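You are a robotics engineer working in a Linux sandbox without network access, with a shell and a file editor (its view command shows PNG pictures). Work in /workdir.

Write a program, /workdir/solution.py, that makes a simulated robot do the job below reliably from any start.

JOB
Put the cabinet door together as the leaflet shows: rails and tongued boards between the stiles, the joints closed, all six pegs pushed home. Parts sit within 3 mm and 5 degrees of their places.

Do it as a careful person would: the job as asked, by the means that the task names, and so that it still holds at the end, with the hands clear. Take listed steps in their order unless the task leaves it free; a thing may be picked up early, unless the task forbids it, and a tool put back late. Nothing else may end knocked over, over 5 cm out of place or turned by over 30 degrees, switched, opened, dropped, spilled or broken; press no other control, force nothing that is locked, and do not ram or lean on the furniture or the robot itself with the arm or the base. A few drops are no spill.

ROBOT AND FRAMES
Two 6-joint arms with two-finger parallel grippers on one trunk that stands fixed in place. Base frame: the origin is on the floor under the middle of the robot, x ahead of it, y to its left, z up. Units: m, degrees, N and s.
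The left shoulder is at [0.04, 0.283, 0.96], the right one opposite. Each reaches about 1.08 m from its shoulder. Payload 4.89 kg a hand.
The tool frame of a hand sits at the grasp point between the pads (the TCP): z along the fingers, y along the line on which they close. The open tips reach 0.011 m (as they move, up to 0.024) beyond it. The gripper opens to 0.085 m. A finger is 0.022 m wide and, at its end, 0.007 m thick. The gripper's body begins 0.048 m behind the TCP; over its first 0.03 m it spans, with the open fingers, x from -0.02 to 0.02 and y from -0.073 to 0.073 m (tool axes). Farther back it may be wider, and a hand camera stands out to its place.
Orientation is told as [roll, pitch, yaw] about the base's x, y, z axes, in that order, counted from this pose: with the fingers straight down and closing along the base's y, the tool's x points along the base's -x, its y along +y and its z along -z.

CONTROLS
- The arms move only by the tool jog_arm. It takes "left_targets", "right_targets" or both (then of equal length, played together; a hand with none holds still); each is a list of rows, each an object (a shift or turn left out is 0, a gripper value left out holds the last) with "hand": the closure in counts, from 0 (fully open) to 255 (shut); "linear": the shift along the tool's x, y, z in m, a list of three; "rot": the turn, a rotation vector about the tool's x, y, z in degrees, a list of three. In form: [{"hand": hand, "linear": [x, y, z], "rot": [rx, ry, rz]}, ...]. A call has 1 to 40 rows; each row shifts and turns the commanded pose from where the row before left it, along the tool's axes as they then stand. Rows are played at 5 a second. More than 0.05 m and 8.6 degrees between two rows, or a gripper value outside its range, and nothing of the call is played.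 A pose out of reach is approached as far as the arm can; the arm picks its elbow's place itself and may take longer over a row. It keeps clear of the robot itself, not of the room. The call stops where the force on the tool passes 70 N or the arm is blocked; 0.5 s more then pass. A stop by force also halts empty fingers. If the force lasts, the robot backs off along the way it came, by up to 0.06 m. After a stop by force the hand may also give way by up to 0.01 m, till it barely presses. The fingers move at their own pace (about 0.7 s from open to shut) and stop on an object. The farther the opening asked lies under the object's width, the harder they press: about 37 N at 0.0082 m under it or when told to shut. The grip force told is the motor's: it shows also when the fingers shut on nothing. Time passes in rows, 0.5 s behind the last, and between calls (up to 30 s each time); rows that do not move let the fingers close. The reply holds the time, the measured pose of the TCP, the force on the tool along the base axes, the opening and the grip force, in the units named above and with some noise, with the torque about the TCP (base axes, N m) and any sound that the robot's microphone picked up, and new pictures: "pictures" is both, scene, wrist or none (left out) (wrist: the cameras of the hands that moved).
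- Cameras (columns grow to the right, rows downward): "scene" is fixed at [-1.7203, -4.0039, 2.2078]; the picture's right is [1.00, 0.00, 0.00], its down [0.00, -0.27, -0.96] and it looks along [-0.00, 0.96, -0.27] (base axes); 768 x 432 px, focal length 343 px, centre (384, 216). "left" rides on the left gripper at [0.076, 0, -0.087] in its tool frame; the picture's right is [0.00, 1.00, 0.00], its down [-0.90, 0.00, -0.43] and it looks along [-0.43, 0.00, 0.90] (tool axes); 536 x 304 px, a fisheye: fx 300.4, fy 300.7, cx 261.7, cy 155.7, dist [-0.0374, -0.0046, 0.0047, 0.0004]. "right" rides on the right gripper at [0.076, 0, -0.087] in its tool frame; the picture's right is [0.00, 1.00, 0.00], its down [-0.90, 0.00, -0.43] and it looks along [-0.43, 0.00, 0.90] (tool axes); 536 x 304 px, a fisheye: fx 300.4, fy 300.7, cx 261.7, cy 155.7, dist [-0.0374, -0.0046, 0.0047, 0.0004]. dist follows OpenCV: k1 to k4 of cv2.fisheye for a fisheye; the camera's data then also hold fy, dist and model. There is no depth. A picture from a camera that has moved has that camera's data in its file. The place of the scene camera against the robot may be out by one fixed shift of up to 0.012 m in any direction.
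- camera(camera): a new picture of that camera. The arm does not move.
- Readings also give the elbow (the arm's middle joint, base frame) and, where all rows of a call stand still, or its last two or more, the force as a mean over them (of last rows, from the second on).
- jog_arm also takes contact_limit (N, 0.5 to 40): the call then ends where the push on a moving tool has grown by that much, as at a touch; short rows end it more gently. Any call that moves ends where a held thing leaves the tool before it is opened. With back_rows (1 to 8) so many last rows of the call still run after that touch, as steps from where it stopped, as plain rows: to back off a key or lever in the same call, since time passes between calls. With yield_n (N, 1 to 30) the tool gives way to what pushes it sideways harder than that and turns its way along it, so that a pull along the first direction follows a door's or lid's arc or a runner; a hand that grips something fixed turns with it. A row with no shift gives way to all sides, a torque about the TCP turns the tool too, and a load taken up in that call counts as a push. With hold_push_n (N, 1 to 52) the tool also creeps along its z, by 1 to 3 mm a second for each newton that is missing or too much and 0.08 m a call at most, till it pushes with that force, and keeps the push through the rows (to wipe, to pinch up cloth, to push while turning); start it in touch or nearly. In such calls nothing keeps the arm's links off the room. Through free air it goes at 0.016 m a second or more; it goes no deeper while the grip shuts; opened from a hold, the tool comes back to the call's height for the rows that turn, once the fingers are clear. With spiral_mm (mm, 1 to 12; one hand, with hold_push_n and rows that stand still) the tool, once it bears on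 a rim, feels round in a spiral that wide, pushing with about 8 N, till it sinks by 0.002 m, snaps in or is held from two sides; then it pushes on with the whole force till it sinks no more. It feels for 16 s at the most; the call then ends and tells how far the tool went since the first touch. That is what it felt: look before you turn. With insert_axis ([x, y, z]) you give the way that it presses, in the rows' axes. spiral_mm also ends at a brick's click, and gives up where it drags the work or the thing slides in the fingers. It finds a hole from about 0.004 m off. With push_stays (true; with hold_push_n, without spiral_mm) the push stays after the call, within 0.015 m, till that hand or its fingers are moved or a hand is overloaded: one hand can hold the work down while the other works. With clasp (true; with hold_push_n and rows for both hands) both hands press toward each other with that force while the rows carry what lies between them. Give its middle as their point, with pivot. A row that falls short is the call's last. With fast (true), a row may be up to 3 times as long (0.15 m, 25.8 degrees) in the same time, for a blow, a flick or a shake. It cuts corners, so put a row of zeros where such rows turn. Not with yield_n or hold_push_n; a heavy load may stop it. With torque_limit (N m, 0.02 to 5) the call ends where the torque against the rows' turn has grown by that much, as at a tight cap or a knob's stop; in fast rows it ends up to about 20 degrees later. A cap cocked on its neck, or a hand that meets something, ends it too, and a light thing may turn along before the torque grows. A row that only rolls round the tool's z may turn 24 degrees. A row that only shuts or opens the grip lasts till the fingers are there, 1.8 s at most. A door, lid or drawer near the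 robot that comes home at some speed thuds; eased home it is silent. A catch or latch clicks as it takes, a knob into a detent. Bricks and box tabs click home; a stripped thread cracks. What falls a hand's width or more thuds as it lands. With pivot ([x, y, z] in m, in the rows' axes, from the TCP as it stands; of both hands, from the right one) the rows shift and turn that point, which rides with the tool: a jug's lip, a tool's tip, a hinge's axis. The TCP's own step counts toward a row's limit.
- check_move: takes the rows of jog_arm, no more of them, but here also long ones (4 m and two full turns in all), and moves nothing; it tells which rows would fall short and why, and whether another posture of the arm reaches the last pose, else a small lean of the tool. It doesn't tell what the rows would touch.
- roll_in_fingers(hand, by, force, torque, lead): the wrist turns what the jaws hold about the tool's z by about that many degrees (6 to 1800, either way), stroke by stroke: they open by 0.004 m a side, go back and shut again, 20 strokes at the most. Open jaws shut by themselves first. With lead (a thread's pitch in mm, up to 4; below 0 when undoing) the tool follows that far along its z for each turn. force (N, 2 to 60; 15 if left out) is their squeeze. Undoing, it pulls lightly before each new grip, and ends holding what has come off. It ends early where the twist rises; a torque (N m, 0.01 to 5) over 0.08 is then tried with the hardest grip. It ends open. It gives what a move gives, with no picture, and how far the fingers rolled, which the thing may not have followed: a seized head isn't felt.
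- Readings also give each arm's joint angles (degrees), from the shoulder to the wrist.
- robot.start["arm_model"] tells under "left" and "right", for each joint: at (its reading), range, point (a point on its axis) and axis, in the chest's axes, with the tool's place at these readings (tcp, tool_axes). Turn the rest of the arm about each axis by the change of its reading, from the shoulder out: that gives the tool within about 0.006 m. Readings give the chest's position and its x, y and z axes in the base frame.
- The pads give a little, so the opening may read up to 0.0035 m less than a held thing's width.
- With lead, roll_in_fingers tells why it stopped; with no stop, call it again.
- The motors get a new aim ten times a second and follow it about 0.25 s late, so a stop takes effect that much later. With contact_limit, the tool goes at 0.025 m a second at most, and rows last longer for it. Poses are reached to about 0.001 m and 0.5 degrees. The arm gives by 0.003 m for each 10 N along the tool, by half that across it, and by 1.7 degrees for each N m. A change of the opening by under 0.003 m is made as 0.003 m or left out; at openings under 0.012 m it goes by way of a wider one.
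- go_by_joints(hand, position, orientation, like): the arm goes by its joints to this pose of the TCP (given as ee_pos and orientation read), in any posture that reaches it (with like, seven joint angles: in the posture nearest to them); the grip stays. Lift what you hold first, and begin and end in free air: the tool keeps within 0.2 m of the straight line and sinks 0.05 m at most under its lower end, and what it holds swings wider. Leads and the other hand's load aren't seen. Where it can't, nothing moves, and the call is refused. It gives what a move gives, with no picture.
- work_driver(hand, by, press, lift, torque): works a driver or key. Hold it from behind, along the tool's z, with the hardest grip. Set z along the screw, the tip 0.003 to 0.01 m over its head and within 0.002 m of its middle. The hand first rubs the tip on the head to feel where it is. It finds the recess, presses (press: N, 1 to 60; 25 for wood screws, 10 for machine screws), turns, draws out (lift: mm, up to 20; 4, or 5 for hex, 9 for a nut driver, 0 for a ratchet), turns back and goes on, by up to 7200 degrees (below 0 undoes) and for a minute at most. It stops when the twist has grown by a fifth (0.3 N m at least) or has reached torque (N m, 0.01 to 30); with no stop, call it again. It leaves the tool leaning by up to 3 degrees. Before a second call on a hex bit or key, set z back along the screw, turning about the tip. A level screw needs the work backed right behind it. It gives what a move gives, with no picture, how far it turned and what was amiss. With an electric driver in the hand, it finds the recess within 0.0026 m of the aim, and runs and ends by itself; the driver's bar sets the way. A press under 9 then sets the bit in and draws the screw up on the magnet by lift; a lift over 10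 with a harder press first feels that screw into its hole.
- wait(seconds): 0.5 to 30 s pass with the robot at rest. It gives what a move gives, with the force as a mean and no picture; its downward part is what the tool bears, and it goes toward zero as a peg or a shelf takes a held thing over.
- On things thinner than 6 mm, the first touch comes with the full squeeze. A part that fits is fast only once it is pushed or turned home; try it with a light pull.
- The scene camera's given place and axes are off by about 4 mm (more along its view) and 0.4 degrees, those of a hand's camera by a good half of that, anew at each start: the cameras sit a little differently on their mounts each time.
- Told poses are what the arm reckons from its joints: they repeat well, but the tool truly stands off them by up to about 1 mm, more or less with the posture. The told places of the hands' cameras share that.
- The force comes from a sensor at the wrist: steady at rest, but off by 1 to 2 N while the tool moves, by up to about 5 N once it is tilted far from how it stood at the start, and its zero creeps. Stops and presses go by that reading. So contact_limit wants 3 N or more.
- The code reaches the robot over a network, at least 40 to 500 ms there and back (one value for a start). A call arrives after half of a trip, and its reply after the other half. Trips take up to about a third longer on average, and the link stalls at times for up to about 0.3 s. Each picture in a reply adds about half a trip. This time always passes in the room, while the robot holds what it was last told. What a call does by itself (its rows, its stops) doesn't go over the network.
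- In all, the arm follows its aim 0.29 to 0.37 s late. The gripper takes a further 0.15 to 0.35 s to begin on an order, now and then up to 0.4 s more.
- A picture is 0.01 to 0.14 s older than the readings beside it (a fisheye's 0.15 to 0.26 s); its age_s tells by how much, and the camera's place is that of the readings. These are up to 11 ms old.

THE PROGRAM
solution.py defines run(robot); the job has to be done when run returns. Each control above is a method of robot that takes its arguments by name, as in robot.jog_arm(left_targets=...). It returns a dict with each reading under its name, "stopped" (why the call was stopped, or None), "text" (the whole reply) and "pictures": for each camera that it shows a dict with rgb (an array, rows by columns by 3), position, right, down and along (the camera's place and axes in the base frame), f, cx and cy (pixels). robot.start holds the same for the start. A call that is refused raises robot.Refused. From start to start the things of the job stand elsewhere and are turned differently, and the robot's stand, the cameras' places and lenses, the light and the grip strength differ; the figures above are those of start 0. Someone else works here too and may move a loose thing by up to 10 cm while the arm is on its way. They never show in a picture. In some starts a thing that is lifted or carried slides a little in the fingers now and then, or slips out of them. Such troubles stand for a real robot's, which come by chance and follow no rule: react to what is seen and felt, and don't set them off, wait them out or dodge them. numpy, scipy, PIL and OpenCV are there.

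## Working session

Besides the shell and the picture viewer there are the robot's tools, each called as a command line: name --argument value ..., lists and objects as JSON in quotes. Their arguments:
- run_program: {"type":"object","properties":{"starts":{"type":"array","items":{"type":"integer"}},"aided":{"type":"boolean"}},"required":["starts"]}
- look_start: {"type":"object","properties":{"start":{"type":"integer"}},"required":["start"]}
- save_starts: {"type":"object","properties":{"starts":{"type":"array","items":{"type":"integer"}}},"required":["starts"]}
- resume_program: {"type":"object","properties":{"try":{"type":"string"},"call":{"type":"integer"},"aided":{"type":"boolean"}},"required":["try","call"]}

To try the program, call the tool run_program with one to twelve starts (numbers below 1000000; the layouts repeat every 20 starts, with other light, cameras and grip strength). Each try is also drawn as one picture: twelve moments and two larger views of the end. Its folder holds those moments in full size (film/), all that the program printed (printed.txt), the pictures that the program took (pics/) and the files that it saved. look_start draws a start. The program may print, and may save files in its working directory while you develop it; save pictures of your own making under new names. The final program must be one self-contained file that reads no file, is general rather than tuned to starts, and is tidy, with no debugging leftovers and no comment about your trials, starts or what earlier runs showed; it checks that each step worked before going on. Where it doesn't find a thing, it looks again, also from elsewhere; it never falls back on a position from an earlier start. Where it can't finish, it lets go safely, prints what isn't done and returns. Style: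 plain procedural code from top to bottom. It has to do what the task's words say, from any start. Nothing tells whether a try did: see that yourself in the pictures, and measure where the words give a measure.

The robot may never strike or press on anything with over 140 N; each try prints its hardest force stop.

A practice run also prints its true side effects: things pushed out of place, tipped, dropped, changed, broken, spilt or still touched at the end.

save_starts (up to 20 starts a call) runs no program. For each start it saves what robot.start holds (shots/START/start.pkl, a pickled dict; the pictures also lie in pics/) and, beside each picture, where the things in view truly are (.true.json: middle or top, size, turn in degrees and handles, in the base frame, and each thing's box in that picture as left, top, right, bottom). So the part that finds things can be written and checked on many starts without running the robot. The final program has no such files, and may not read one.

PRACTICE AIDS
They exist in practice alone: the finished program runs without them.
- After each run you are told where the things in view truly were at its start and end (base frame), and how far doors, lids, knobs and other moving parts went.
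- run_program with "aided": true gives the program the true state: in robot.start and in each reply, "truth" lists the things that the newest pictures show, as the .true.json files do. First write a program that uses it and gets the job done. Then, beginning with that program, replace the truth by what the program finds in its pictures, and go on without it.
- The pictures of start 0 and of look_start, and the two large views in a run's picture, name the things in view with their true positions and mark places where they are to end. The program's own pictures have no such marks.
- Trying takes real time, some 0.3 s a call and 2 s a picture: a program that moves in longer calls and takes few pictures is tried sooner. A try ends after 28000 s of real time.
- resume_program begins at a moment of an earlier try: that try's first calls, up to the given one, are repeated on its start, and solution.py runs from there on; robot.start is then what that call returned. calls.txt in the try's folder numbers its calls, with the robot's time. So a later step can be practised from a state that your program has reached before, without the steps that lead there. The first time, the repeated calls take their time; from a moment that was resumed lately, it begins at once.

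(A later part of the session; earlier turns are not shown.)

resume_program --try "047_start209" --call 584 --aided true

```text
start 209: the program ran to its end; ended at 1639 s after 176 calls; force stops 0; side effects: none; picture: runs/052_start209/film.png
truly, at the start (base frame, m): plain door stile middle [0.887, -0.048, 0.751], turned 122.0 degrees; knobbed door stile middle [0.701, -0.084, 0.764], turned -101.0 degrees; door rail middle [0.871, 0.172, 0.751], turned -89.0 degrees; door rail middle [0.842, 0.258, 0.751], turned -87.0 degrees; door rail middle [0.902, 0.338, 0.751], turned -84.0 degrees; tongued board middle [0.726, -0.313, 0.749], turned -84.0 degrees; tongued board middle [0.829, -0.491, 0.749], turned -89.0 degrees; tongued board middle [0.892, -0.312, 0.749], turned -111.0 degrees; tongued board middle [0.886, -0.413, 0.749], turned -94.0 degrees; door peg middle [0.677, 0.357, 0.768], turned -83.0 degrees; door peg middle [0.682, 0.319, 0.768], turned -83.0 degrees; door peg middle [0.686, 0.281, 0.768], turned -83.0 degrees; door peg middle [0.691, 0.244, 0.768], turned -83.0 degrees; door peg middle [0.695, 0.206, 0.768], turned -83.0 degrees; door peg middle [0.7, 0.168, 0.768], turned -83.0 degrees; peg block middle [0.689, 0.263, 0.75], turned -83.0 degrees
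truly, at the end (base frame, m): plain door stile middle [0.652, -0.061, 0.751], turned 91.0 degrees; knobbed door stile middle [0.817, -0.06, 0.764], turned 91.0 degrees; door rail middle [0.733, 0.087, 0.751], turned -89.0 degrees; door rail middle [0.735, -0.061, 0.751], turned -90.0 degrees; door rail middle [0.736, -0.209, 0.751], turned -90.0 degrees; tongued board middle [0.735, -0.109, 0.749], turned -90.0 degrees; tongued board middle [0.734, -0.013, 0.749], turned -89.0 degrees; tongued board middle [0.736, -0.161, 0.749], turned -90.0 degrees; tongued board middle [0.733, 0.039, 0.749], turned -90.0 degrees; door peg middle [0.677, 0.357, 0.768], turned -83.0 degrees; door peg middle [0.779, 0.126, 0.745], turned -50.0 degrees; door peg middle [0.809, 0.088, 0.761], turned -96.0 degrees; door peg middle [0.66, -0.209, 0.761], turned -114.0 degrees; door peg middle [0.659, -0.061, 0.761], turned -104.0 degrees; door peg middle [0.657, 0.087, 0.761], turned -85.0 degrees; peg block middle [0.689, 0.263, 0.75], turned -83.0 degrees
Stopped: the fingers do not get at the peg. Not fitted: 2 x peg
calls 760 real 344
```

```bash
cd /workdir && cut -c1-220 runs/052_start209/printed.txt | tail -80; cat src/80_stray.py
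```

```text
Stopped: the fingers do not get at the peg. Not fitted: 2 x peg
calls 760 real 344
# ---------------------------------------------------------------- things that have fallen

# Lift, pitch and roll of a part that lies flat, with an end or a side on another part, or wholly on it.
RESTS = [(0, 0, 0), (0.01, 0.12, 0), (0.01, -0.12, 0), (0.01, 0, 0.4), (0.01, 0, -0.4), (0.02, 0, 0), (0.02, 0.22, 0), (0.02, -0.22, 0)]


def borne(part, heights):
    """Whether a propped part touches something under it, without sinking into it."""
    underside = [box_points(grown((low, (*high[:2], 0)), -0.003, -0.003), 0.003) + rise * UP
                 for (low, high), rise in zip(part.boxes, (0, SIZE["rail"][2] - TENON_TOP))]
    points = to_world(part.pose, np.concatenate(underside))
    under = heights[map_cells(points)] / 1000
    return abs(np.min(points[:, 2] - S.bench - under, where=under > 0, initial=1)) < 0.006


def fit_fallen(views, part):
    """The pose that the views bear out best for a part that has fallen, or None. What clearly lies on top comes first."""
    finds, heights, flips = [], height_map(parts_but(part)), (0, np.pi) if part.kind.endswith("stile") else (0,)
    for view in views:
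        for pose, flip, rest in itertools.product(likely_poses([view], part, centre_of(part), 0.15, 4, lift=0.01), flips, RESTS):
            trial = replace(part, pose=np.array([*pose[:2], pose[2] + flip, *rest]))
            fit(views, [trial])
            share, shown = match(views, trial, [])
            if trial.pose[3] < 0.004:
                trial.pose = trial.pose[:3]
            least = 0.8 if propped(trial) and not borne(trial, heights) else FAIR_MATCH
            if share > least and shown > 0.5 and plausible(views, trial):
                finds.append((propped(trial) and share > GOOD_MATCH, share, tuple(trial.pose)))
    return np.array(max(finds)[2]) if finds else None


def lay_flat(part):
    """Looks for a fallen part, and sets it aside if it has come to lie on others."""
    part.pose, part.lost = part.pose[:3], True
    views = views_around(centre_of(part), 0.27)
    pose = fit_fallen(views, part)
    if pose is not None:
        part.pose, part.lost = pose, False
    if propped(part):
        update(views, parts_but(part))
        set_aside(part, elbow_room(part.kind, part.pose))
    part.fallen = False


UPRIGHT = np.cos(21 * DEGREE)
# Points on a peg's outline, in parts of its half length and half width, and the way out at each.
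RIM = np.array([(x, y, 0, y) for x in (-0.7, -0.25, 0.25, 0.7) for y in (1, -1)]
               + [(x, y, x, 0) for x in (1, -1) for y in (0.3, -0.3)]).T[..., None, None]


def peg_likeness(views, heights, pegs, margin):
    """How clearly (up to 1) the views show a dark peg, for each row of a middle and an axis."""
    total, count, middles, axes = 0, 0, pegs[:, :3], unit(pegs[:, 3:])
    for view in views:
        rays = unit(middles - view.position)
        across = unit(np.cross(axes, rays))
        along = np.cross(rays, across)
        half = sum(size * np.abs(np.sum(axes * way, 1, keepdims=True)) for size, way in ((PEG_LENGTH / 2, along), (0.004, rays)))
        rim = middles + RIM[0] * half * along + RIM[1] * PEG_WIDTH / 2 * across
        out = margin * (RIM[2] * along + RIM[3] * across)
        inner, outer = (sample(view.pallor, project(view, points)) for points in (rim - out, rim + out))
        seen = in_sight(view, middles, known_parts()) & (S.bench + heights[map_cells(rim + out)] / 1000 < middles[:, 2] + 0.004)
        total, count = total + np.sum(seen * np.tanh((outer - inner) / 0.3), 0), count + seen.sum(0)
    ends = middles + np.array([-0.014, 0.014])[:, None, None] * axes
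    possible = (np.abs(axes[:, 2]) > UPRIGHT) | (ends[..., 2] > S.bench + heights[map_cells(ends)] / 1000).all(0)
    return possible * total / np.maximum(count, 20)


def fit_peg(views, heights, peg):
    """Tries ever smaller changes to a peg's middle and axis. Gives the likeness that it gets to, and that peg."""
    changes = np.random.default_rng(0).normal(size=(400, 6)) * [1, 1, 2, 70, 70, 70]
    for size in (0.003, 0.002, 0.0015, 0.001, 0.0007, 0.0005):
        pegs = peg + size * changes
        peg = pegs[np.argsort(-peg_likeness(views, heights, pegs, max(size, 0.0015)))[:20]].mean(0)
        peg[3:] = unit(peg[3:])
    return peg_likeness(views, heights, peg[None], 0.0015)[0], peg


def likely_pegs(views, centre, radius):
    """What is most like a loose peg around a place, with its likeness, the best first."""
    heights, spots = height_map(S.parts), plane_grid(centre, radius, 0.003, 0).reshape(-1, 3)
    spots[:, 2] += heights[map_cells(spots)] / 1000
    axes = [UP, *heading(np.arange(12) * np.pi / 12), *unit(heading(np.arange(12) * np.pi / 6) + UP)]
    pegs = np.concatenate([np.column_stack([spots + (0.005 + 0.014 * axis[2]) * UP, np.tile(axis, (len(spots), 1))]) for axis in axes])
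    scores, finds = peg_likeness(views, heights, pegs, 0.003), []
    for _ in range(12):
        peg = pegs[scores.argmax()]
        scores[np.linalg.norm(pegs[:, :3] - peg[:3], axis=1) < 0.012] = -1
        finds.append(fit_peg(views, heights, peg))
    return sorted(finds, key=lambda find: -find[0])


def find_peg(place):
    """Looks for a loose peg at a place, then all over the bench. Gives its middle, and its axis from foot to top."""
    others = [S.middle + turn(S.ahead) @ [depth, side, 0] for depth in (-0.1, 0.15) for side in (-0.4, -0.13, 0.13, 0.4)]
    for centre in [place] + sorted(others, key=lambda other: np.linalg.norm(other - place)):
        views = views_around(centre, 0.27)
        for likeness, peg in likely_pegs(views, centre, 0.17)[:2]:
            if likeness > 0.65:
                likeness, peg = likely_pegs(views + views_around(peg[:3], 0.16), peg[:3], 0.02)[0]
            if likeness > 0.72:
                return peg[:3], np.copysign(1, peg[5]) * peg[3:]
    raise Trouble("a peg is not to be found")


def pinch(plan):
    """Takes hold of the loose peg where it lies, with the finger tips all but on what it lies on."""
    hand, frame = plan.hand, part_frame(S.peg.pose) @ plan.grasp
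    growth = finger_reach(SIZE[S.peg.kind][1]) - finger_reach(plan.widths[0])
    travel(hand, shifted(frame, HOVER * UP))
    close_in(hand, shifted(frame, 0.003 * UP), plan.widths[0])
    go(hand, shifted(frame, -(0.005 + growth) * UP), 0.001, contact_limit=4)
    go(hand, shifted(S.aim[hand], (0.001 + growth) * UP))
    nip(hand, plan.widths[0])


def shift_peg(middle, axis):
    """Stands a lying peg up on a free spot. Where there is no room for that, it lays it there, by its sides or by its ends."""
    heights = height_map(S.parts)
    lift = max(middle[2] - PEG_WIDTH / 2 - S.bench, heights[map_cells(middle)] / 1000)
    pose = np.array([*middle[:2], bearing(axis), lift, -np.arcsin(axis[2]) * (axis[2] > 0.1), 0])
    places = list(itertools.product(map(free_spot, HANDS), np.arange(12) * np.pi / 6))
    upright = [standing_pose(spot + PEG_LENGTH * UP, yaw) for spot, yaw in places]
    lying = [(*spot[:2], yaw) for spot, yaw in places]
    for kind, start, goals in (("peg", pose, upright), ("peg", pose * [1, 1, 1, 1, -1, 1] + [0, 0, np.pi, 0, 0, 0], upright),
                               ("peg", pose, lying), ("crosswise peg", [*middle[:2], pose[2] + np.pi / 2, lift, 0, 0], lying)):
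        S.peg = new_part(kind, start)
        plan = best_grasp(S.peg, start, goals, heights, offsets=(0, 0.007, -0.007, 0.014))
        if plan:
            pinch(plan)
            return put_peg(plan.hand, plan.goal)
    raise Trouble("the fingers do not get at the peg")


def fetch_peg(hole):
    """Finds the loose peg, stands it up if need be, and takes it by its top."""
    for _ in range(5):
        middle, axis = find_peg(centre_of(S.peg))
        if axis[2] > UPRIGHT:
            top = middle + (PEG_LENGTH / 2 - 0.002) * axis
            hand, _, grasp = plan_peg(hole, [top])
            travel(hand, shifted(over_peg(hand, top, grasp), HOVER * UP))
            return take_peg(hand, top, grasp)
        shift_peg(middle, axis)
    raise Trouble("the peg does not stand")
```

View /workdir/runs/052_start209/film.png

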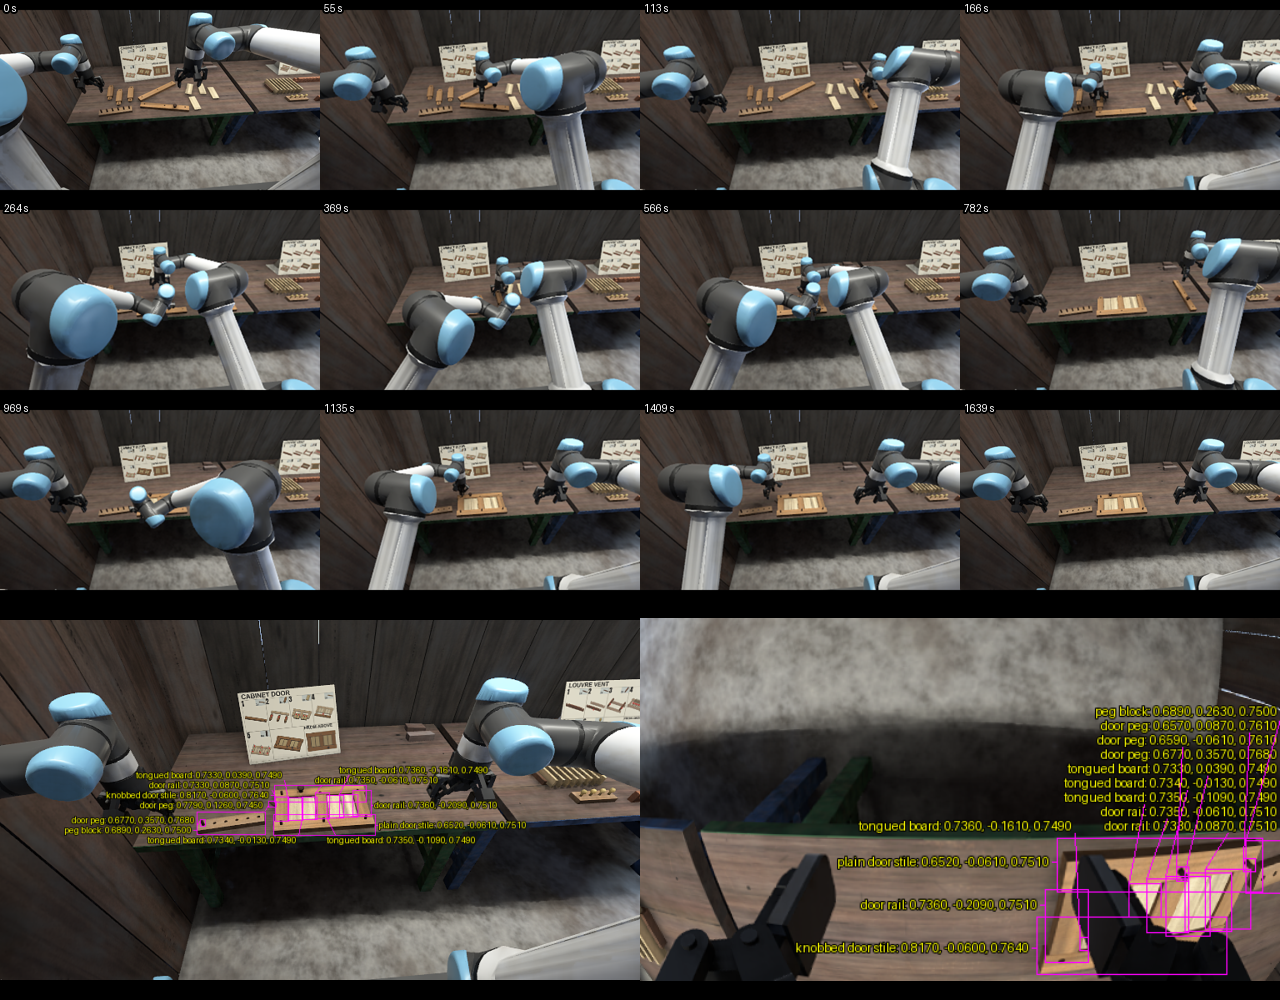

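```bash
cd /workdir && ls runs/052_start209 | head -30; cat dev/pg.sh; cut -c1-200 runs/052_start209/log.txt | grep -v "^ *call" | tail -60
```

```text
calls.txt
film
film.png
log.txt
pics
printed.txt
solution.py
grep -E "TROUBLE|PEG|DROP|PROP|peg depth|passed its limit|Error" runs/$1/log.txt | sed -E 's/attempt>//g; s/set_peg>//; s/ +/ /g' | grep -v dropped | cut -c1-${W:-160}
     PEG 0.02 0.88 [ 0.779  0.125  0.744  0.749  0.662 -0.002] [([0.779, 0.126, 0.745], 90)] next 0.42
  !! TROUBLE attempt>set_peg>fetch_peg>shift_peg the fingers do not get at the peg
718 t=1530 attempt>views_of>travel>follow L 13  [0.7848, 0.0931, 0.9534] [0.2, -0.1, 0.0] F [0.5, 0.6, -0.8] w 0.0852   
719 attempt>attempt>views_of>take_view camera left
     match update plain stile [0.6529, -0.0615, -89.4287] 1.00 0.47 (0.5 0.9 -0.4)
     match update peg block [0.6889, 0.263, 96.6919] 1.00 0.59 (0.0 -0.1 -0.3)
720 t=1534 views_around>views_of>travel>follow L 14  [0.7802, 0.1283, 0.9233] [0.1, 0.3, 69.8] F [0.4, 0.4, 0.2] w 0.0852   
721 find_peg>views_around>views_of>take_view camera left
722 t=1538 views_around>views_of>travel>follow L 14  [0.698, 0.1544, 0.9531] [-7.7, -18.7, 1.3] F [-0.2, 0.9, 0.0] w 0.0852   
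723 find_peg>views_around>views_of>take_view camera left
724 t=1542 views_around>views_of>travel>follow L 14  [0.7796, 0.1214, 0.9236] [-0.1, 0.1, -70.2] F [-0.1, 0.7, 0.3] w 0.0852   
725 find_peg>views_around>views_of>take_view camera left
     PEG 0.17 0.78 [ 0.777  0.124  0.745  0.71   0.703 -0.029] [([0.779, 0.126, 0.745], 90)] next 0.67
726 t=1554 views_around>views_of>travel>follow L 24  [0.7883, 0.1547, 0.8189] [0.0, 0.1, 70.0] F [0.3, 0.4, -0.3] w 0.0852   
727 find_peg>views_around>views_of>take_view camera left
728 t=1558 views_around>views_of>travel>follow L 14  [0.77, 0.1365, 0.848] [-7.9, -18.5, 1.5] F [-0.6, 0.3, -0.3] w 0.0852   
729 find_peg>views_around>views_of>take_view camera left
730 t=1562 views_around>views_of>travel>follow L 14  [0.7885, 0.0919, 0.8187] [0.2, 0.2, -69.8] F [-0.1, 0.6, 0.2] w 0.0852   
731 find_peg>views_around>views_of>take_view camera left
     PEG 0.02 0.76 [0.778 0.124 0.745 0.747 0.665 0.001] [([0.779, 0.126, 0.745], 90)] next 0.44
  !! TROUBLE attempt>set_peg>fetch_peg>shift_peg the fingers do not get at the peg
732 t=1567 attempt>views_of>travel>follow L 13  [0.7849, 0.0923, 0.9533] [0.1, -0.2, 0.0] F [-0.2, 1.5, -0.7] w 0.0852   
733 attempt>attempt>views_of>take_view camera left
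     match update plain stile [0.6526, -0.0619, -89.4256] 1.00 0.48 (0.9 0.6 -0.4)
     match update peg block [0.6887, 0.2628, 96.681] 1.00 0.59 (0.2 -0.3 -0.3)
734 t=1570 views_around>views_of>travel>follow L 13  [0.7799, 0.1279, 0.9237] [0.1, 0.0, 70.2] F [-0.1, 0.1, 0.1] w 0.0852   
735 find_peg>views_around>views_of>take_view camera left
736 t=1574 views_around>views_of>travel>follow L 14  [0.6973, 0.1541, 0.9533] [-7.8, -18.5, 1.1] F [-0.4, 0.7, -0.8] w 0.0852   
737 find_peg>views_around>views_of>take_view camera left
738 t=1578 views_around>views_of>travel>follow L 14  [0.7794, 0.1202, 0.9232] [-0.2, 0.1, -69.8] F [-0.9, 1.0, 0.0] w 0.0852   
739 find_peg>views_around>views_of>take_view camera left
     PEG 0.17 0.79 [0.778 0.124 0.745 0.703 0.711 0.005] [([0.779, 0.126, 0.745], 90)] next 0.67
740 t=1590 views_around>views_of>travel>follow L 23  [0.7892, 0.155, 0.8177] [0.2, 0.2, 70.0] F [-1.0, 1.3, 0.9] w 0.0852   
741 find_peg>views_around>views_of>take_view camera left
742 t=1594 views_around>views_of>travel>follow L 14  [0.7709, 0.1375, 0.8471] [-7.8, -18.5, 1.6] F [-0.6, 1.0, -0.7] w 0.0852   
743 find_peg>views_around>views_of>take_view camera left
744 t=1598 views_around>views_of>travel>follow L 14  [0.7894, 0.0924, 0.8177] [0.1, 0.0, -70.0] F [-0.6, 1.0, -0.7] w 0.0852   
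745 find_peg>views_around>views_of>take_view camera left
     PEG 0.02 0.76 [ 0.778  0.124  0.745  0.744  0.667 -0.037] [([0.779, 0.126, 0.745], 90)] next 0.45
  !! TROUBLE attempt>set_peg>fetch_peg>shift_peg the fingers do not get at the peg
746 t=1603 attempt>views_of>travel>follow L 13  [0.7849, 0.0923, 0.9529] [0.1, 0.2, 0.1] F [-0.6, 1.1, -0.1] w 0.0852   
747 attempt>attempt>views_of>take_view camera left
     match update plain stile [0.6528, -0.0614, -89.4284] 1.00 0.48 (0.5 0.8 -0.4)
     match update peg block [0.6889, 0.2631, 96.6777] 1.00 0.62 (-0.1 -0.1 -0.3)
748 t=1606 views_around>views_of>travel>follow L 13  [0.7797, 0.1275, 0.9226] [0.0, 0.0, 70.0] F [-0.8, 0.9, 0.7] w 0.0852   
749 find_peg>views_around>views_of>take_view camera left
750 t=1610 views_around>views_of>travel>follow L 14  [0.6973, 0.1537, 0.9518] [-8.0, -18.6, 1.6] F [-0.9, 0.5, -0.6] w 0.0852   
751 find_peg>views_around>views_of>take_view camera left
752 t=1614 views_around>views_of>travel>follow L 14  [0.7795, 0.1203, 0.9227] [0.0, -0.1, -70.0] F [-0.2, 1.3, 0.2] w 0.0852   
753 find_peg>views_around>views_of>take_view camera left
     PEG 0.17 0.80 [0.778 0.123 0.745 0.703 0.712 0.   ] [([0.779, 0.126, 0.745], 90)] next 0.68
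754 t=1626 views_around>views_of>travel>follow L 24  [0.789, 0.1544, 0.8178] [0.2, 0.0, 69.9] F [0.6, 1.7, 0.1] w 0.0852   
755 find_peg>views_around>views_of>take_view camera left
756 t=1630 views_around>views_of>travel>follow L 14  [0.7706, 0.1371, 0.8473] [-7.7, -18.3, 1.4] F [-0.4, 1.2, -0.4] w 0.0852   
757 find_peg>views_around>views_of>take_view camera left
758 t=1634 views_around>views_of>travel>follow L 14  [0.789, 0.0922, 0.8175] [-0.1, 0.1, -69.8] F [-0.8, 0.9, 0.0] w 0.0852   
759 find_peg>views_around>views_of>take_view camera left
     PEG 0.02 0.77 [ 0.779  0.125  0.744  0.747  0.665 -0.019] [([0.779, 0.126, 0.745], 90)] next 0.43
  !! TROUBLE attempt>set_peg>fetch_peg>shift_peg the fingers do not get at the peg
760 t=1639 park>follow L 14  [0.4803, 0.37, 0.9996] [-0.1, -0.1, -0.1] F [-0.3, 1.2, -0.6] w 0.0852   
```

```bash
cd /workdir && cat src/00_head.py src/10_arm.py
```

```text
"""Assembles the cabinet door: stile, three rails, four boards, knobbed stile, six pegs.

The hand cameras find the parts by fitting their known outlines to the pictures. The door
is built flat at the bench's near edge: one hand backs it up while the other presses.

A part's pose is (x, y, yaw) on the bench, followed by (lift, pitch, roll) if it has fallen on
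to other parts. Its own x runs along its length, and the groove of a stile faces its own +y.
A pose of a tool is a 4 x 4 frame. Units: m, radians and N.
"""
import contextlib
import functools
import itertools
from dataclasses import dataclass, replace
from types import SimpleNamespace

import cv2
import numpy as np
from scipy.ndimage import gaussian_filter1d, map_coordinates
from scipy.spatial.transform import Rotation

UP = np.array([0.0, 0.0, 1.0])
DEGREE = np.pi / 180
HANDS = ("left", "right")
SIDE = {"left": 1, "right": -1}
OTHER = {"left": "right", "right": "left"}

# Length, width and height of the parts, and their details.
SIZE = {
    "plain stile": (0.352, 0.044, 0.022),
    "knobbed stile": (0.352, 0.044, 0.022),
    "peg block": (0.228, 0.048, 0.020),
    "rail": (0.180, 0.044, 0.022),
    "board": (0.136, 0.051, 0.0155),
    "peg": (0.036, 0.010, 0.010),
    "crosswise peg": (0.010, 0.036, 0.010),
}
COUNT = {"plain stile": 1, "knobbed stile": 1, "peg block": 1, "rail": 3, "board": 4}
JOINTS = (-0.148, 0.0, 0.148)
HOLE_Y, HOLE_RADIUS = 0.006, 0.0053
KNOB = (0.074, -0.003, 0.045)
SHOULDER, TENON_HOLE, TENON_WIDTH, TENON_TOP, TENON_TIP = 0.060, 0.076, 0.030, 0.0155, 0.0135
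SLOTS = (-0.095, -0.057, -0.019, 0.019, 0.057, 0.095)
PEG_LENGTH, PEG_WIDTH, PEG_TOP_IN_BLOCK = *SIZE["peg"][:2], 0.046

# What the program knows at the moment; filled in by run().
S = SimpleNamespace()


class Trouble(Exception):
    """A step did not work out."""


@dataclass(eq=False)
class Part:
    """A loose part, or the plain stile with all that has been joined to it.

    A fallen part may lie on top of others. offset is the pose in the door's frame of a part
    that has entered the door but is not yet home.
    """
    kind: str
    pose: np.ndarray
    boxes: list
    points: np.ndarray
    normals: np.ndarray
    lost: bool = False
    fallen: bool = False
    offset: np.ndarray = None


# ---------------------------------------------------------------- geometry

def wrap(angle, period=2 * np.pi):
    return (angle + period / 2) % period - period / 2


def unit(vectors):
    return vectors / np.linalg.norm(vectors, axis=-1, keepdims=True)


def heading(angle):
    return np.stack([np.cos(angle), np.sin(angle), 0 * angle], -1)


def bearing(vector):
    return np.arctan2(vector[..., 1], vector[..., 0])


def turn(angle):
    c, s = np.cos(angle), np.sin(angle)
    return np.array([[c, -s, 0], [s, c, 0], [0, 0, 1.0]])


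def placement(pose):
    """The origin and the axes of a part in this pose."""
    if len(pose) == 3:
        return np.array([pose[0], pose[1], S.bench]), turn(pose[2])
    x, y, yaw, lift, pitch, roll = pose
    return np.array([x, y, S.bench + lift]), Rotation.from_euler("xyz", [roll, pitch, yaw]).as_matrix()


def to_world(pose, points):
    """Points of a part in the base frame."""
    origin, axes = placement(pose)
    return np.asarray(points, float) @ axes.T + origin


def to_local(pose, points):
    origin, axes = placement(pose)
    return (np.asarray(points, float) - origin) @ axes


def compose(pose, offset):
    x, y, _ = to_world(pose, [offset[0], offset[1], 0])
    return np.array([x, y, pose[2] + offset[2]])


def relative(pose, other):
    x, y, _ = to_local(pose[:3], [other[0], other[1], 0])
    return np.array([x, y, wrap(other[2] - pose[2])])


def centre_of(part):
    return to_world(part.pose[:3], [0, 0, 0])


def propped(part):
    return len(part.pose) > 3


def box_corners(box):
    return np.array(list(itertools.product(*zip(*box))))


def box_points(box, spacing):
    ticks = [np.linspace(low, high, int(np.ceil((high - low) / spacing)) + 1) for low, high in zip(*box)]
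    return np.stack(np.meshgrid(*ticks), -1).reshape(-1, 3)


def grown(box, along, across):
    return tuple(np.add(corner, [sign * along, sign * across, 0]) for corner, sign in zip(box, (-1, 1)))


def corners_of(part):
    return to_world(part.pose, np.concatenate([box_corners(box) for box in part.boxes]))


def covered(parts, points):
    """Which points lie, seen from above, on one of these parts."""
    inside = np.zeros(np.shape(points)[:-1], bool)
    for part in parts:
        local = to_local(part.pose, points)[..., :2]
        for low, high in part.boxes:
            inside |= ((local > low[:2]) & (local < high[:2])).all(-1)
    return inside


# ---------------------------------------------------------------- parts

def post(x, y, radius, height):
    return (x - radius, y - radius, 0), (x + radius, y + radius, height)


def boxes_of(kind):
    """The solid of a part as boxes (low corner, high corner) in its own frame."""
    length, width, height = SIZE[kind]
    if kind in ("rail", "board"):
        end = TENON_WIDTH if kind == "rail" else width
        return [((-SHOULDER, -width / 2, 0), (SHOULDER, width / 2, height)),
                ((-length / 2, -end / 2, 0), (length / 2, end / 2, TENON_TIP))]
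    boxes = [((-length / 2, -width / 2, 0), (length / 2, width / 2, height))]
    if kind == "knobbed stile":
        boxes.append(post(KNOB[0], KNOB[1], 0.014, 0.048))
    if kind == "peg block":
        boxes += [post(x, 0, 0.006, PEG_TOP_IN_BLOCK) for x in SLOTS]
    return boxes


def holes_of(kind):
    if kind.endswith("stile"):
        return np.array([(x, HOLE_Y, SIZE[kind][2]) for x in JOINTS])
    if kind == "rail":
        return np.array([(x, 0, TENON_TOP) for x in (-TENON_HOLE, TENON_HOLE)])
    return np.zeros((0, 3))


def outline_of(kind):
    """Points on the top edges of a part, and at each the direction from light to dark."""
    length, width, height = SIZE[kind]
    x, y, t = length / 2, width / 2, TENON_WIDTH / 2
    if kind == "rail":
        lines = [((SHOULDER, y), (-SHOULDER, y), height), ((x, -t), (x, t), TENON_TIP),
                 ((x, t), (SHOULDER, t), TENON_TOP), ((SHOULDER, -t), (x, -t), TENON_TOP),
                 ((SHOULDER, t), (SHOULDER, y), height), ((SHOULDER, -y), (SHOULDER, -t), height)]
    elif kind == "board":
        lines = [((SHOULDER, y), (-SHOULDER, y), height), ((x, -y), (x, y), TENON_TIP)]
    else:
        lines = [((x, y), (-x, y), height), ((x, -y), (x, y), height)]
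    points, normals = [], []
    for (a, b, z), sign in itertools.product(lines, (1, -1)):
        a, b = sign * np.array(a), sign * np.array(b)
        span = np.linalg.norm(b - a)
        along = (b - a) / span
        for s in np.linspace(0.0025, span - 0.0025, max(2, int(span / (0.004 if span > 0.06 else 0.002)))):
            points.append([*(a + along * s), z])
            normals.append([along[1], -along[0], 0])
    for hole, angle in itertools.product(holes_of(kind), np.arange(16) * np.pi / 8):
        points.append(hole + HOLE_RADIUS * heading(angle))
        normals.append(-heading(angle))
    return np.array(points), np.array(normals)


def new_part(kind, pose):
    return Part(kind, np.array(pose, float), boxes_of(kind), *outline_of(kind))


def parts_of(kind):
    return [part for part in S.parts if part.kind == kind]


def parts_but(*others):
    return [part for part in S.parts if part not in others]


def known_parts(without=None):
    return [part for part in S.parts if not part.lost and part is not without]


def move_along():
    """A part that has entered the door goes where the door goes."""
    for part in S.parts:
        if part.offset is not None:
            part.pose, part.lost = compose(S.door.pose, part.offset), S.door.lost


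def exposed(part, others):
    """Which points of a part's outline lie neither on nor right beside the others. A hole in its top always shows."""
    points = to_world(part.pose, part.points)
    dark = to_world(part.pose, part.points + 0.0045 * part.normals)
    holes = covered([part], dark) & (part.points[:, 2] > TENON_TOP + 0.001)
    return holes | ~(covered(others, points) | covered(others, dark))


# ---------------------------------------------------------------- arms

FINGERS_DOWN = np.diag([-1.0, 1.0, -1.0])
ARM_BASE = {hand: np.array([0.06, 0.42 * SIDE[hand], 0.96]) for hand in HANDS}
CAMERA = np.array([0.076, 0, -0.087])
OPEN, SHUT = 0.0853, 0.0
OPENINGS = (0, 0.0089, 0.0111, 0.0181, 0.032, 0.045, 0.0522, 0.0583, 0.0684, 0.0724, 0.0853)
CLOSURES = (255, 230, 220, 200, 160, 120, 100, 80, 50, 40, 0)
FINGER_HALF = 0.011
LANDING_ERROR = np.diag([0.0003] * 3 + [0.15 * DEGREE] * 3) ** 2


def finger_reach(width):
    """How far the finger tips stand beyond the TCP at an opening."""
    return np.interp(width, [0.018, 0.032, 0.044, 0.052, 0.068, 0.085], [0.024, 0.0233, 0.0219, 0.0206, 0.0168, 0.011])


def finger_boxes(width):
    """The fingers and their links as boxes in the tool frame."""
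    tip, half, boxes = finger_reach(width), width / 2, []
    for low, high in (((-FINGER_HALF, half, tip - 0.015), (FINGER_HALF, half + 0.008, tip)),
                      ((-FINGER_HALF, half, tip - 0.038), (FINGER_HALF, half + 0.015, tip - 0.015)),
                      ((-0.018, half - 0.006, tip - 0.06), (0.018, half + 0.031, tip - 0.038)),
                      ((-0.02, half - 0.006, -0.078), (0.02, half + 0.032, tip - 0.052))):
        boxes += [(low, high), ((low[0], -high[1], low[2]), (high[0], -low[1], high[2]))]
    return boxes


@functools.lru_cache
def hand_points(width):
    """Points all over the fingers, the gripper's body and the camera."""
    body = [((-0.02, -0.036, -0.078), (0.02, 0.036, -0.046)), ((-0.045, -0.065, -0.24), (0.045, 0.065, -0.078)),
            ((0.04, -0.025, -0.125), (0.098, 0.025, -0.074))]
    return np.concatenate([box_points(box, 0.012) for box in finger_boxes(width)] + [box_points(box, 0.024) for box in body])


def make_frame(position, axes):
    frame = np.eye(4)
    frame[:3, :3], frame[:3, 3] = axes, position
    return frame


def part_frame(pose):
    return make_frame(*placement(pose))


def tool_frame(position, yaw, ahead=0.0, aside=0.0):
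    """A pose of the tool whose fingers lean away from its camera (ahead) and to its left (aside)."""
    return make_frame(position, turn(yaw) @ Rotation.from_rotvec([aside, -ahead, 0]).as_matrix() @ FINGERS_DOWN)


def leaning_frame(yaw, lean, toward):
    """A pose of the tool at the origin whose fingers lean toward a bearing."""
    return tool_frame(np.zeros(3), yaw, lean * np.cos(toward - yaw), lean * np.sin(toward - yaw))


def tip_pose(point, yaw, lean, toward):
    """The pose of the tool at which the lowest spot of the shut finger tips is at this point."""
    frame = leaning_frame(yaw, lean, toward)
    points = transform(frame, hand_points(SHUT))
    return shifted(frame, point - points[points[:, 2] < points[:, 2].min() + 0.001].mean(0))


def shifted(frames, shift):
    frames = np.array(frames)
    frames[..., :3, 3] += shift
    return frames


def transform(frames, points):
    return points @ np.swapaxes(frames[..., :3, :3], -1, -2) + frames[..., None, :3, 3]


def posture(hand, frames):
    """The arm's bearing, its stretch, the height of its first wrist joint and the roll of its last."""
    wrist = frames[..., :3, 3] - 0.242 * frames[..., :3, 2] - ARM_BASE[hand]
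    swing = bearing(wrist) + SIDE[hand] * np.arcsin(0.134 / np.maximum(np.linalg.norm(wrist[..., :2], axis=-1), 0.134))
    link = unit(np.cross(frames[..., :3, 2], heading(swing + np.pi / 2)))
    wrist = wrist - 0.1 * link
    stretch = np.hypot(np.sum(wrist * heading(swing), -1), wrist[..., 2])
    roll = np.arctan2(np.sum(link * frames[..., :3, 1], -1), -np.sum(link * frames[..., :3, 0], -1))
    return swing, stretch, wrist[..., 2] + ARM_BASE[hand][2], roll


def slack(hand, frames):
    """How far the arm stays from its limits at these poses; below 0 is out of reach."""
    _, stretch, height, roll = posture(hand, frames)
    return np.min([0.808 - stretch, stretch - 0.22, height - S.bench - 0.115, 0.2 * (165 * DEGREE - np.abs(roll))], axis=0)


def arm_balls(hand, frame):
    """Balls (x, y, z, radius) that fill an arm whose tool is at this pose."""
    swing, stretch, height, _ = posture(hand, frame)
    base, inward, (x, _, z, tcp) = ARM_BASE[hand], -SIDE[hand] * heading(swing + np.pi / 2), frame[:3].T
    rise = np.arcsin(np.clip((height - base[2]) / stretch, -1, 1))
    bend = np.arccos(np.clip((0.425 ** 2 + stretch ** 2 - 0.392 ** 2) / (2 * 0.425 * stretch), -1, 1))
    wrist, elbow = (base + length * (np.cos(angle) * heading(swing) + np.sin(angle) * UP)
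                    for length, angle in ((stretch, rise), (0.425, rise + bend)))
    links = [(base + 0.138 * inward, elbow + 0.138 * inward, 0.088), (elbow + 0.138 * inward, elbow, 0.07),
             (elbow, wrist, 0.06), (wrist, wrist + 0.134 * inward, 0.053), (wrist + 0.134 * inward, tcp - 0.242 * z, 0.056),
             (tcp - 0.242 * z, tcp - 0.05 * z, 0.054), (tcp - 0.1 * z, tcp - 0.1 * z + 0.076 * x, 0.025)]
    return np.concatenate([np.linspace([*a, radius], [*b, radius], 10) for a, b, radius in links])


def arm_gap(hand, frames, other_frames):
    """The least room between the two arms, each at any of its poses."""
    a, b = (np.concatenate([arm_balls(h, frame) for frame in poses]) for h, poses in ((hand, frames), (OTHER[hand], other_frames)))
    return (np.linalg.norm(a[:, None, :3] - b[:, :3], axis=-1) - a[:, None, 3] - b[:, 3]).min()


def tool_numbers(hand, frame):
    """Position, yaw and leans as tool_frame takes them, with the yaw counted as the wrist turns."""
    x, y, z = frame[:3, 2]
    level = np.hypot(x, y) + 1e-12
    lean = np.array([x, y, 0]) / level * np.arctan2(level, -z)
    yaw = bearing(-Rotation.from_rotvec(np.cross(lean, -UP)).apply(frame[:3, 0]))
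    swing, _, _, roll = posture(hand, frame)
    return np.array([*frame[:3, 3], swing - roll + wrap(yaw - swing + roll), *(lean @ turn(yaw))[:2]])


def line(hand, start, end, step=0.04):
    """Poses in even steps from after start up to end."""
    a, b = tool_numbers(hand, start), tool_numbers(hand, end)
    count = max(np.linalg.norm((b - a)[:3]) / step, np.linalg.norm((b - a)[3:]) / (7 * DEGREE), 1)
    return [tool_frame(numbers[:3], *numbers[3:]) for numbers in np.linspace(a, b, int(np.ceil(count)) + 1)[1:]]


def tool_pose(hand):
    axes = Rotation.from_euler("xyz", S.reading[hand + "_orientation"], degrees=True).as_matrix() @ FINGERS_DOWN
    return make_frame(S.reading[hand + "_ee_pos"], axes)


def tool_force(hand):
    return np.array(S.reading[hand + "_contact_force"])


def opening(hand):
    return S.reading[hand + "_gripper_width"]


def take_hold(hand, part, grasp):
    """Notes that the hand holds a part. The grasp is the tool's pose in the part's frame."""
    load = np.concatenate([box_points(grown(box, 0.005, 0.005), 0.011) for box in part.boxes])
    points = np.concatenate([hand_points(SIZE[part.kind][1]), transform(np.linalg.inv(grasp), load)])
    S.held[hand], part.offset = SimpleNamespace(part=part, grasp=grasp, points=points), None


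def holds(hand):
    return bool(S.held[hand]) and opening(hand) > SIZE[S.held[hand].part.kind][1] - 0.004


def miss(hand):
    """How far the tool stands from its aim: a shift and a turn."""
    aim, pose = S.aim[hand], tool_pose(hand)
    return np.concatenate([pose[:3, 3] - aim[:3, 3], Rotation.from_matrix(pose[:3, :3] @ aim[:3, :3].T).as_rotvec()])


def reset_aim(hand):
    S.aim[hand] = tool_pose(hand)
    S.doubt[hand] = 20 * LANDING_ERROR, S.aim[hand][:3, 3]


def refine_aim(hand):
    """Rows count from the commanded pose. Averaging the landings in free air tells where that really is."""
    (doubt, place), aim = S.doubt[hand], S.aim[hand]
    lever = np.eye(6)
    lever[:3, 3:] = np.cross(aim[:3, 3] - place, np.eye(3))
    doubt = lever @ doubt @ lever.T + 0.02 * LANDING_ERROR
    gain = doubt @ np.linalg.inv(doubt + LANDING_ERROR)
    change = gain @ miss(hand)
    S.aim[hand] = make_frame(aim[:3, 3] + change[:3], Rotation.from_rotvec(change[3:]).as_matrix() @ aim[:3, :3])
    S.doubt[hand] = doubt - gain @ doubt, aim[:3, 3]


def move(hand, frames, width=None, **options):
    """Plays the poses as rows, and tells whether the tool got to the last one without a stop."""
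    closure = {} if width is None else {"hand": int(round(np.interp(width, OPENINGS, CLOSURES)))}
    for first in range(0, len(frames), 40):
        rows, aim = [], S.aim[hand]
        for frame in frames[first:first + 40]:
            step, aim = np.linalg.inv(aim) @ frame, frame
            rot = Rotation.from_matrix(step[:3, :3]).as_rotvec(degrees=True)
            rows.append({"linear": step[:3, 3].round(7).tolist(), "rot": rot.round(5).tolist(), **closure})
        S.reading = S.robot.jog_arm(**{hand + "_targets": rows}, **options)
        drift = 0.004 + 0.02 * np.linalg.norm((aim - S.aim[hand])[:3, 3])
        S.aim[hand], S.scene = aim, aim[:3, 3] * [1, 1, 0] + S.bench * UP
        if S.reading["stopped"]:
            other_aim = S.aim[OTHER[hand]]
            for each in HANDS:
                reset_aim(each)
            harmless = "left the tool" in S.reading["stopped"] and (holds(hand) or not S.held[hand])
            return harmless and resume(hand, other_aim, frames[first:], width, **options)
        give, off = np.linalg.norm(tool_force(hand)), miss(hand)
        if np.linalg.norm(off[:3]) > drift + 0.0006 * give or np.linalg.norm(off[3:]) > (2.5 + 0.15 * give) * DEGREE:
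            reset_aim(hand)
            return False
    return True


def resume(hand, other_aim, frames, width, **options):
    """Goes on with a move that ended only because empty fingers came off something they had been touching.

    Any stop lets both arms go slack, so the other hand first takes up its push again.
    """
    if np.linalg.norm((other_aim - S.aim[OTHER[hand]])[:3, 3]) > 0.0025:
        go(OTHER[hand], other_aim, 0.004)
    nearest = np.argmin([np.linalg.norm((frame - S.aim[hand])[:3]) for frame in frames])
    return move(hand, line(hand, S.aim[hand], frames[nearest], 0.006) + list(frames[nearest + 1:]), width, **options)


def go(hand, target, step=0.04, width=None, **options):
    """A straight move."""
    return move(hand, line(hand, S.aim[hand], target, step), width, **options)


def land(hand, frame):
    """Makes up for the error with which the tool has come to a pose in free air."""
    reset_aim(hand)
    if np.linalg.norm((S.aim[hand] - frame)[:3, 3]) > 0.0004:
        go(hand, frame)


def set_fingers(hand, width):
    move(hand, [S.aim[hand]], width)


def touch_down(hand, frame):
    """Lowers the tool gently on to what it should meet near this pose, and tells whether it met it."""
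    return not move(hand, line(hand, S.aim[hand], shifted(frame, 0.008 * UP), 0.005)
                    + line(hand, shifted(frame, 0.008 * UP), shifted(frame, -0.009 * UP), 0.0012), contact_limit=4)
```

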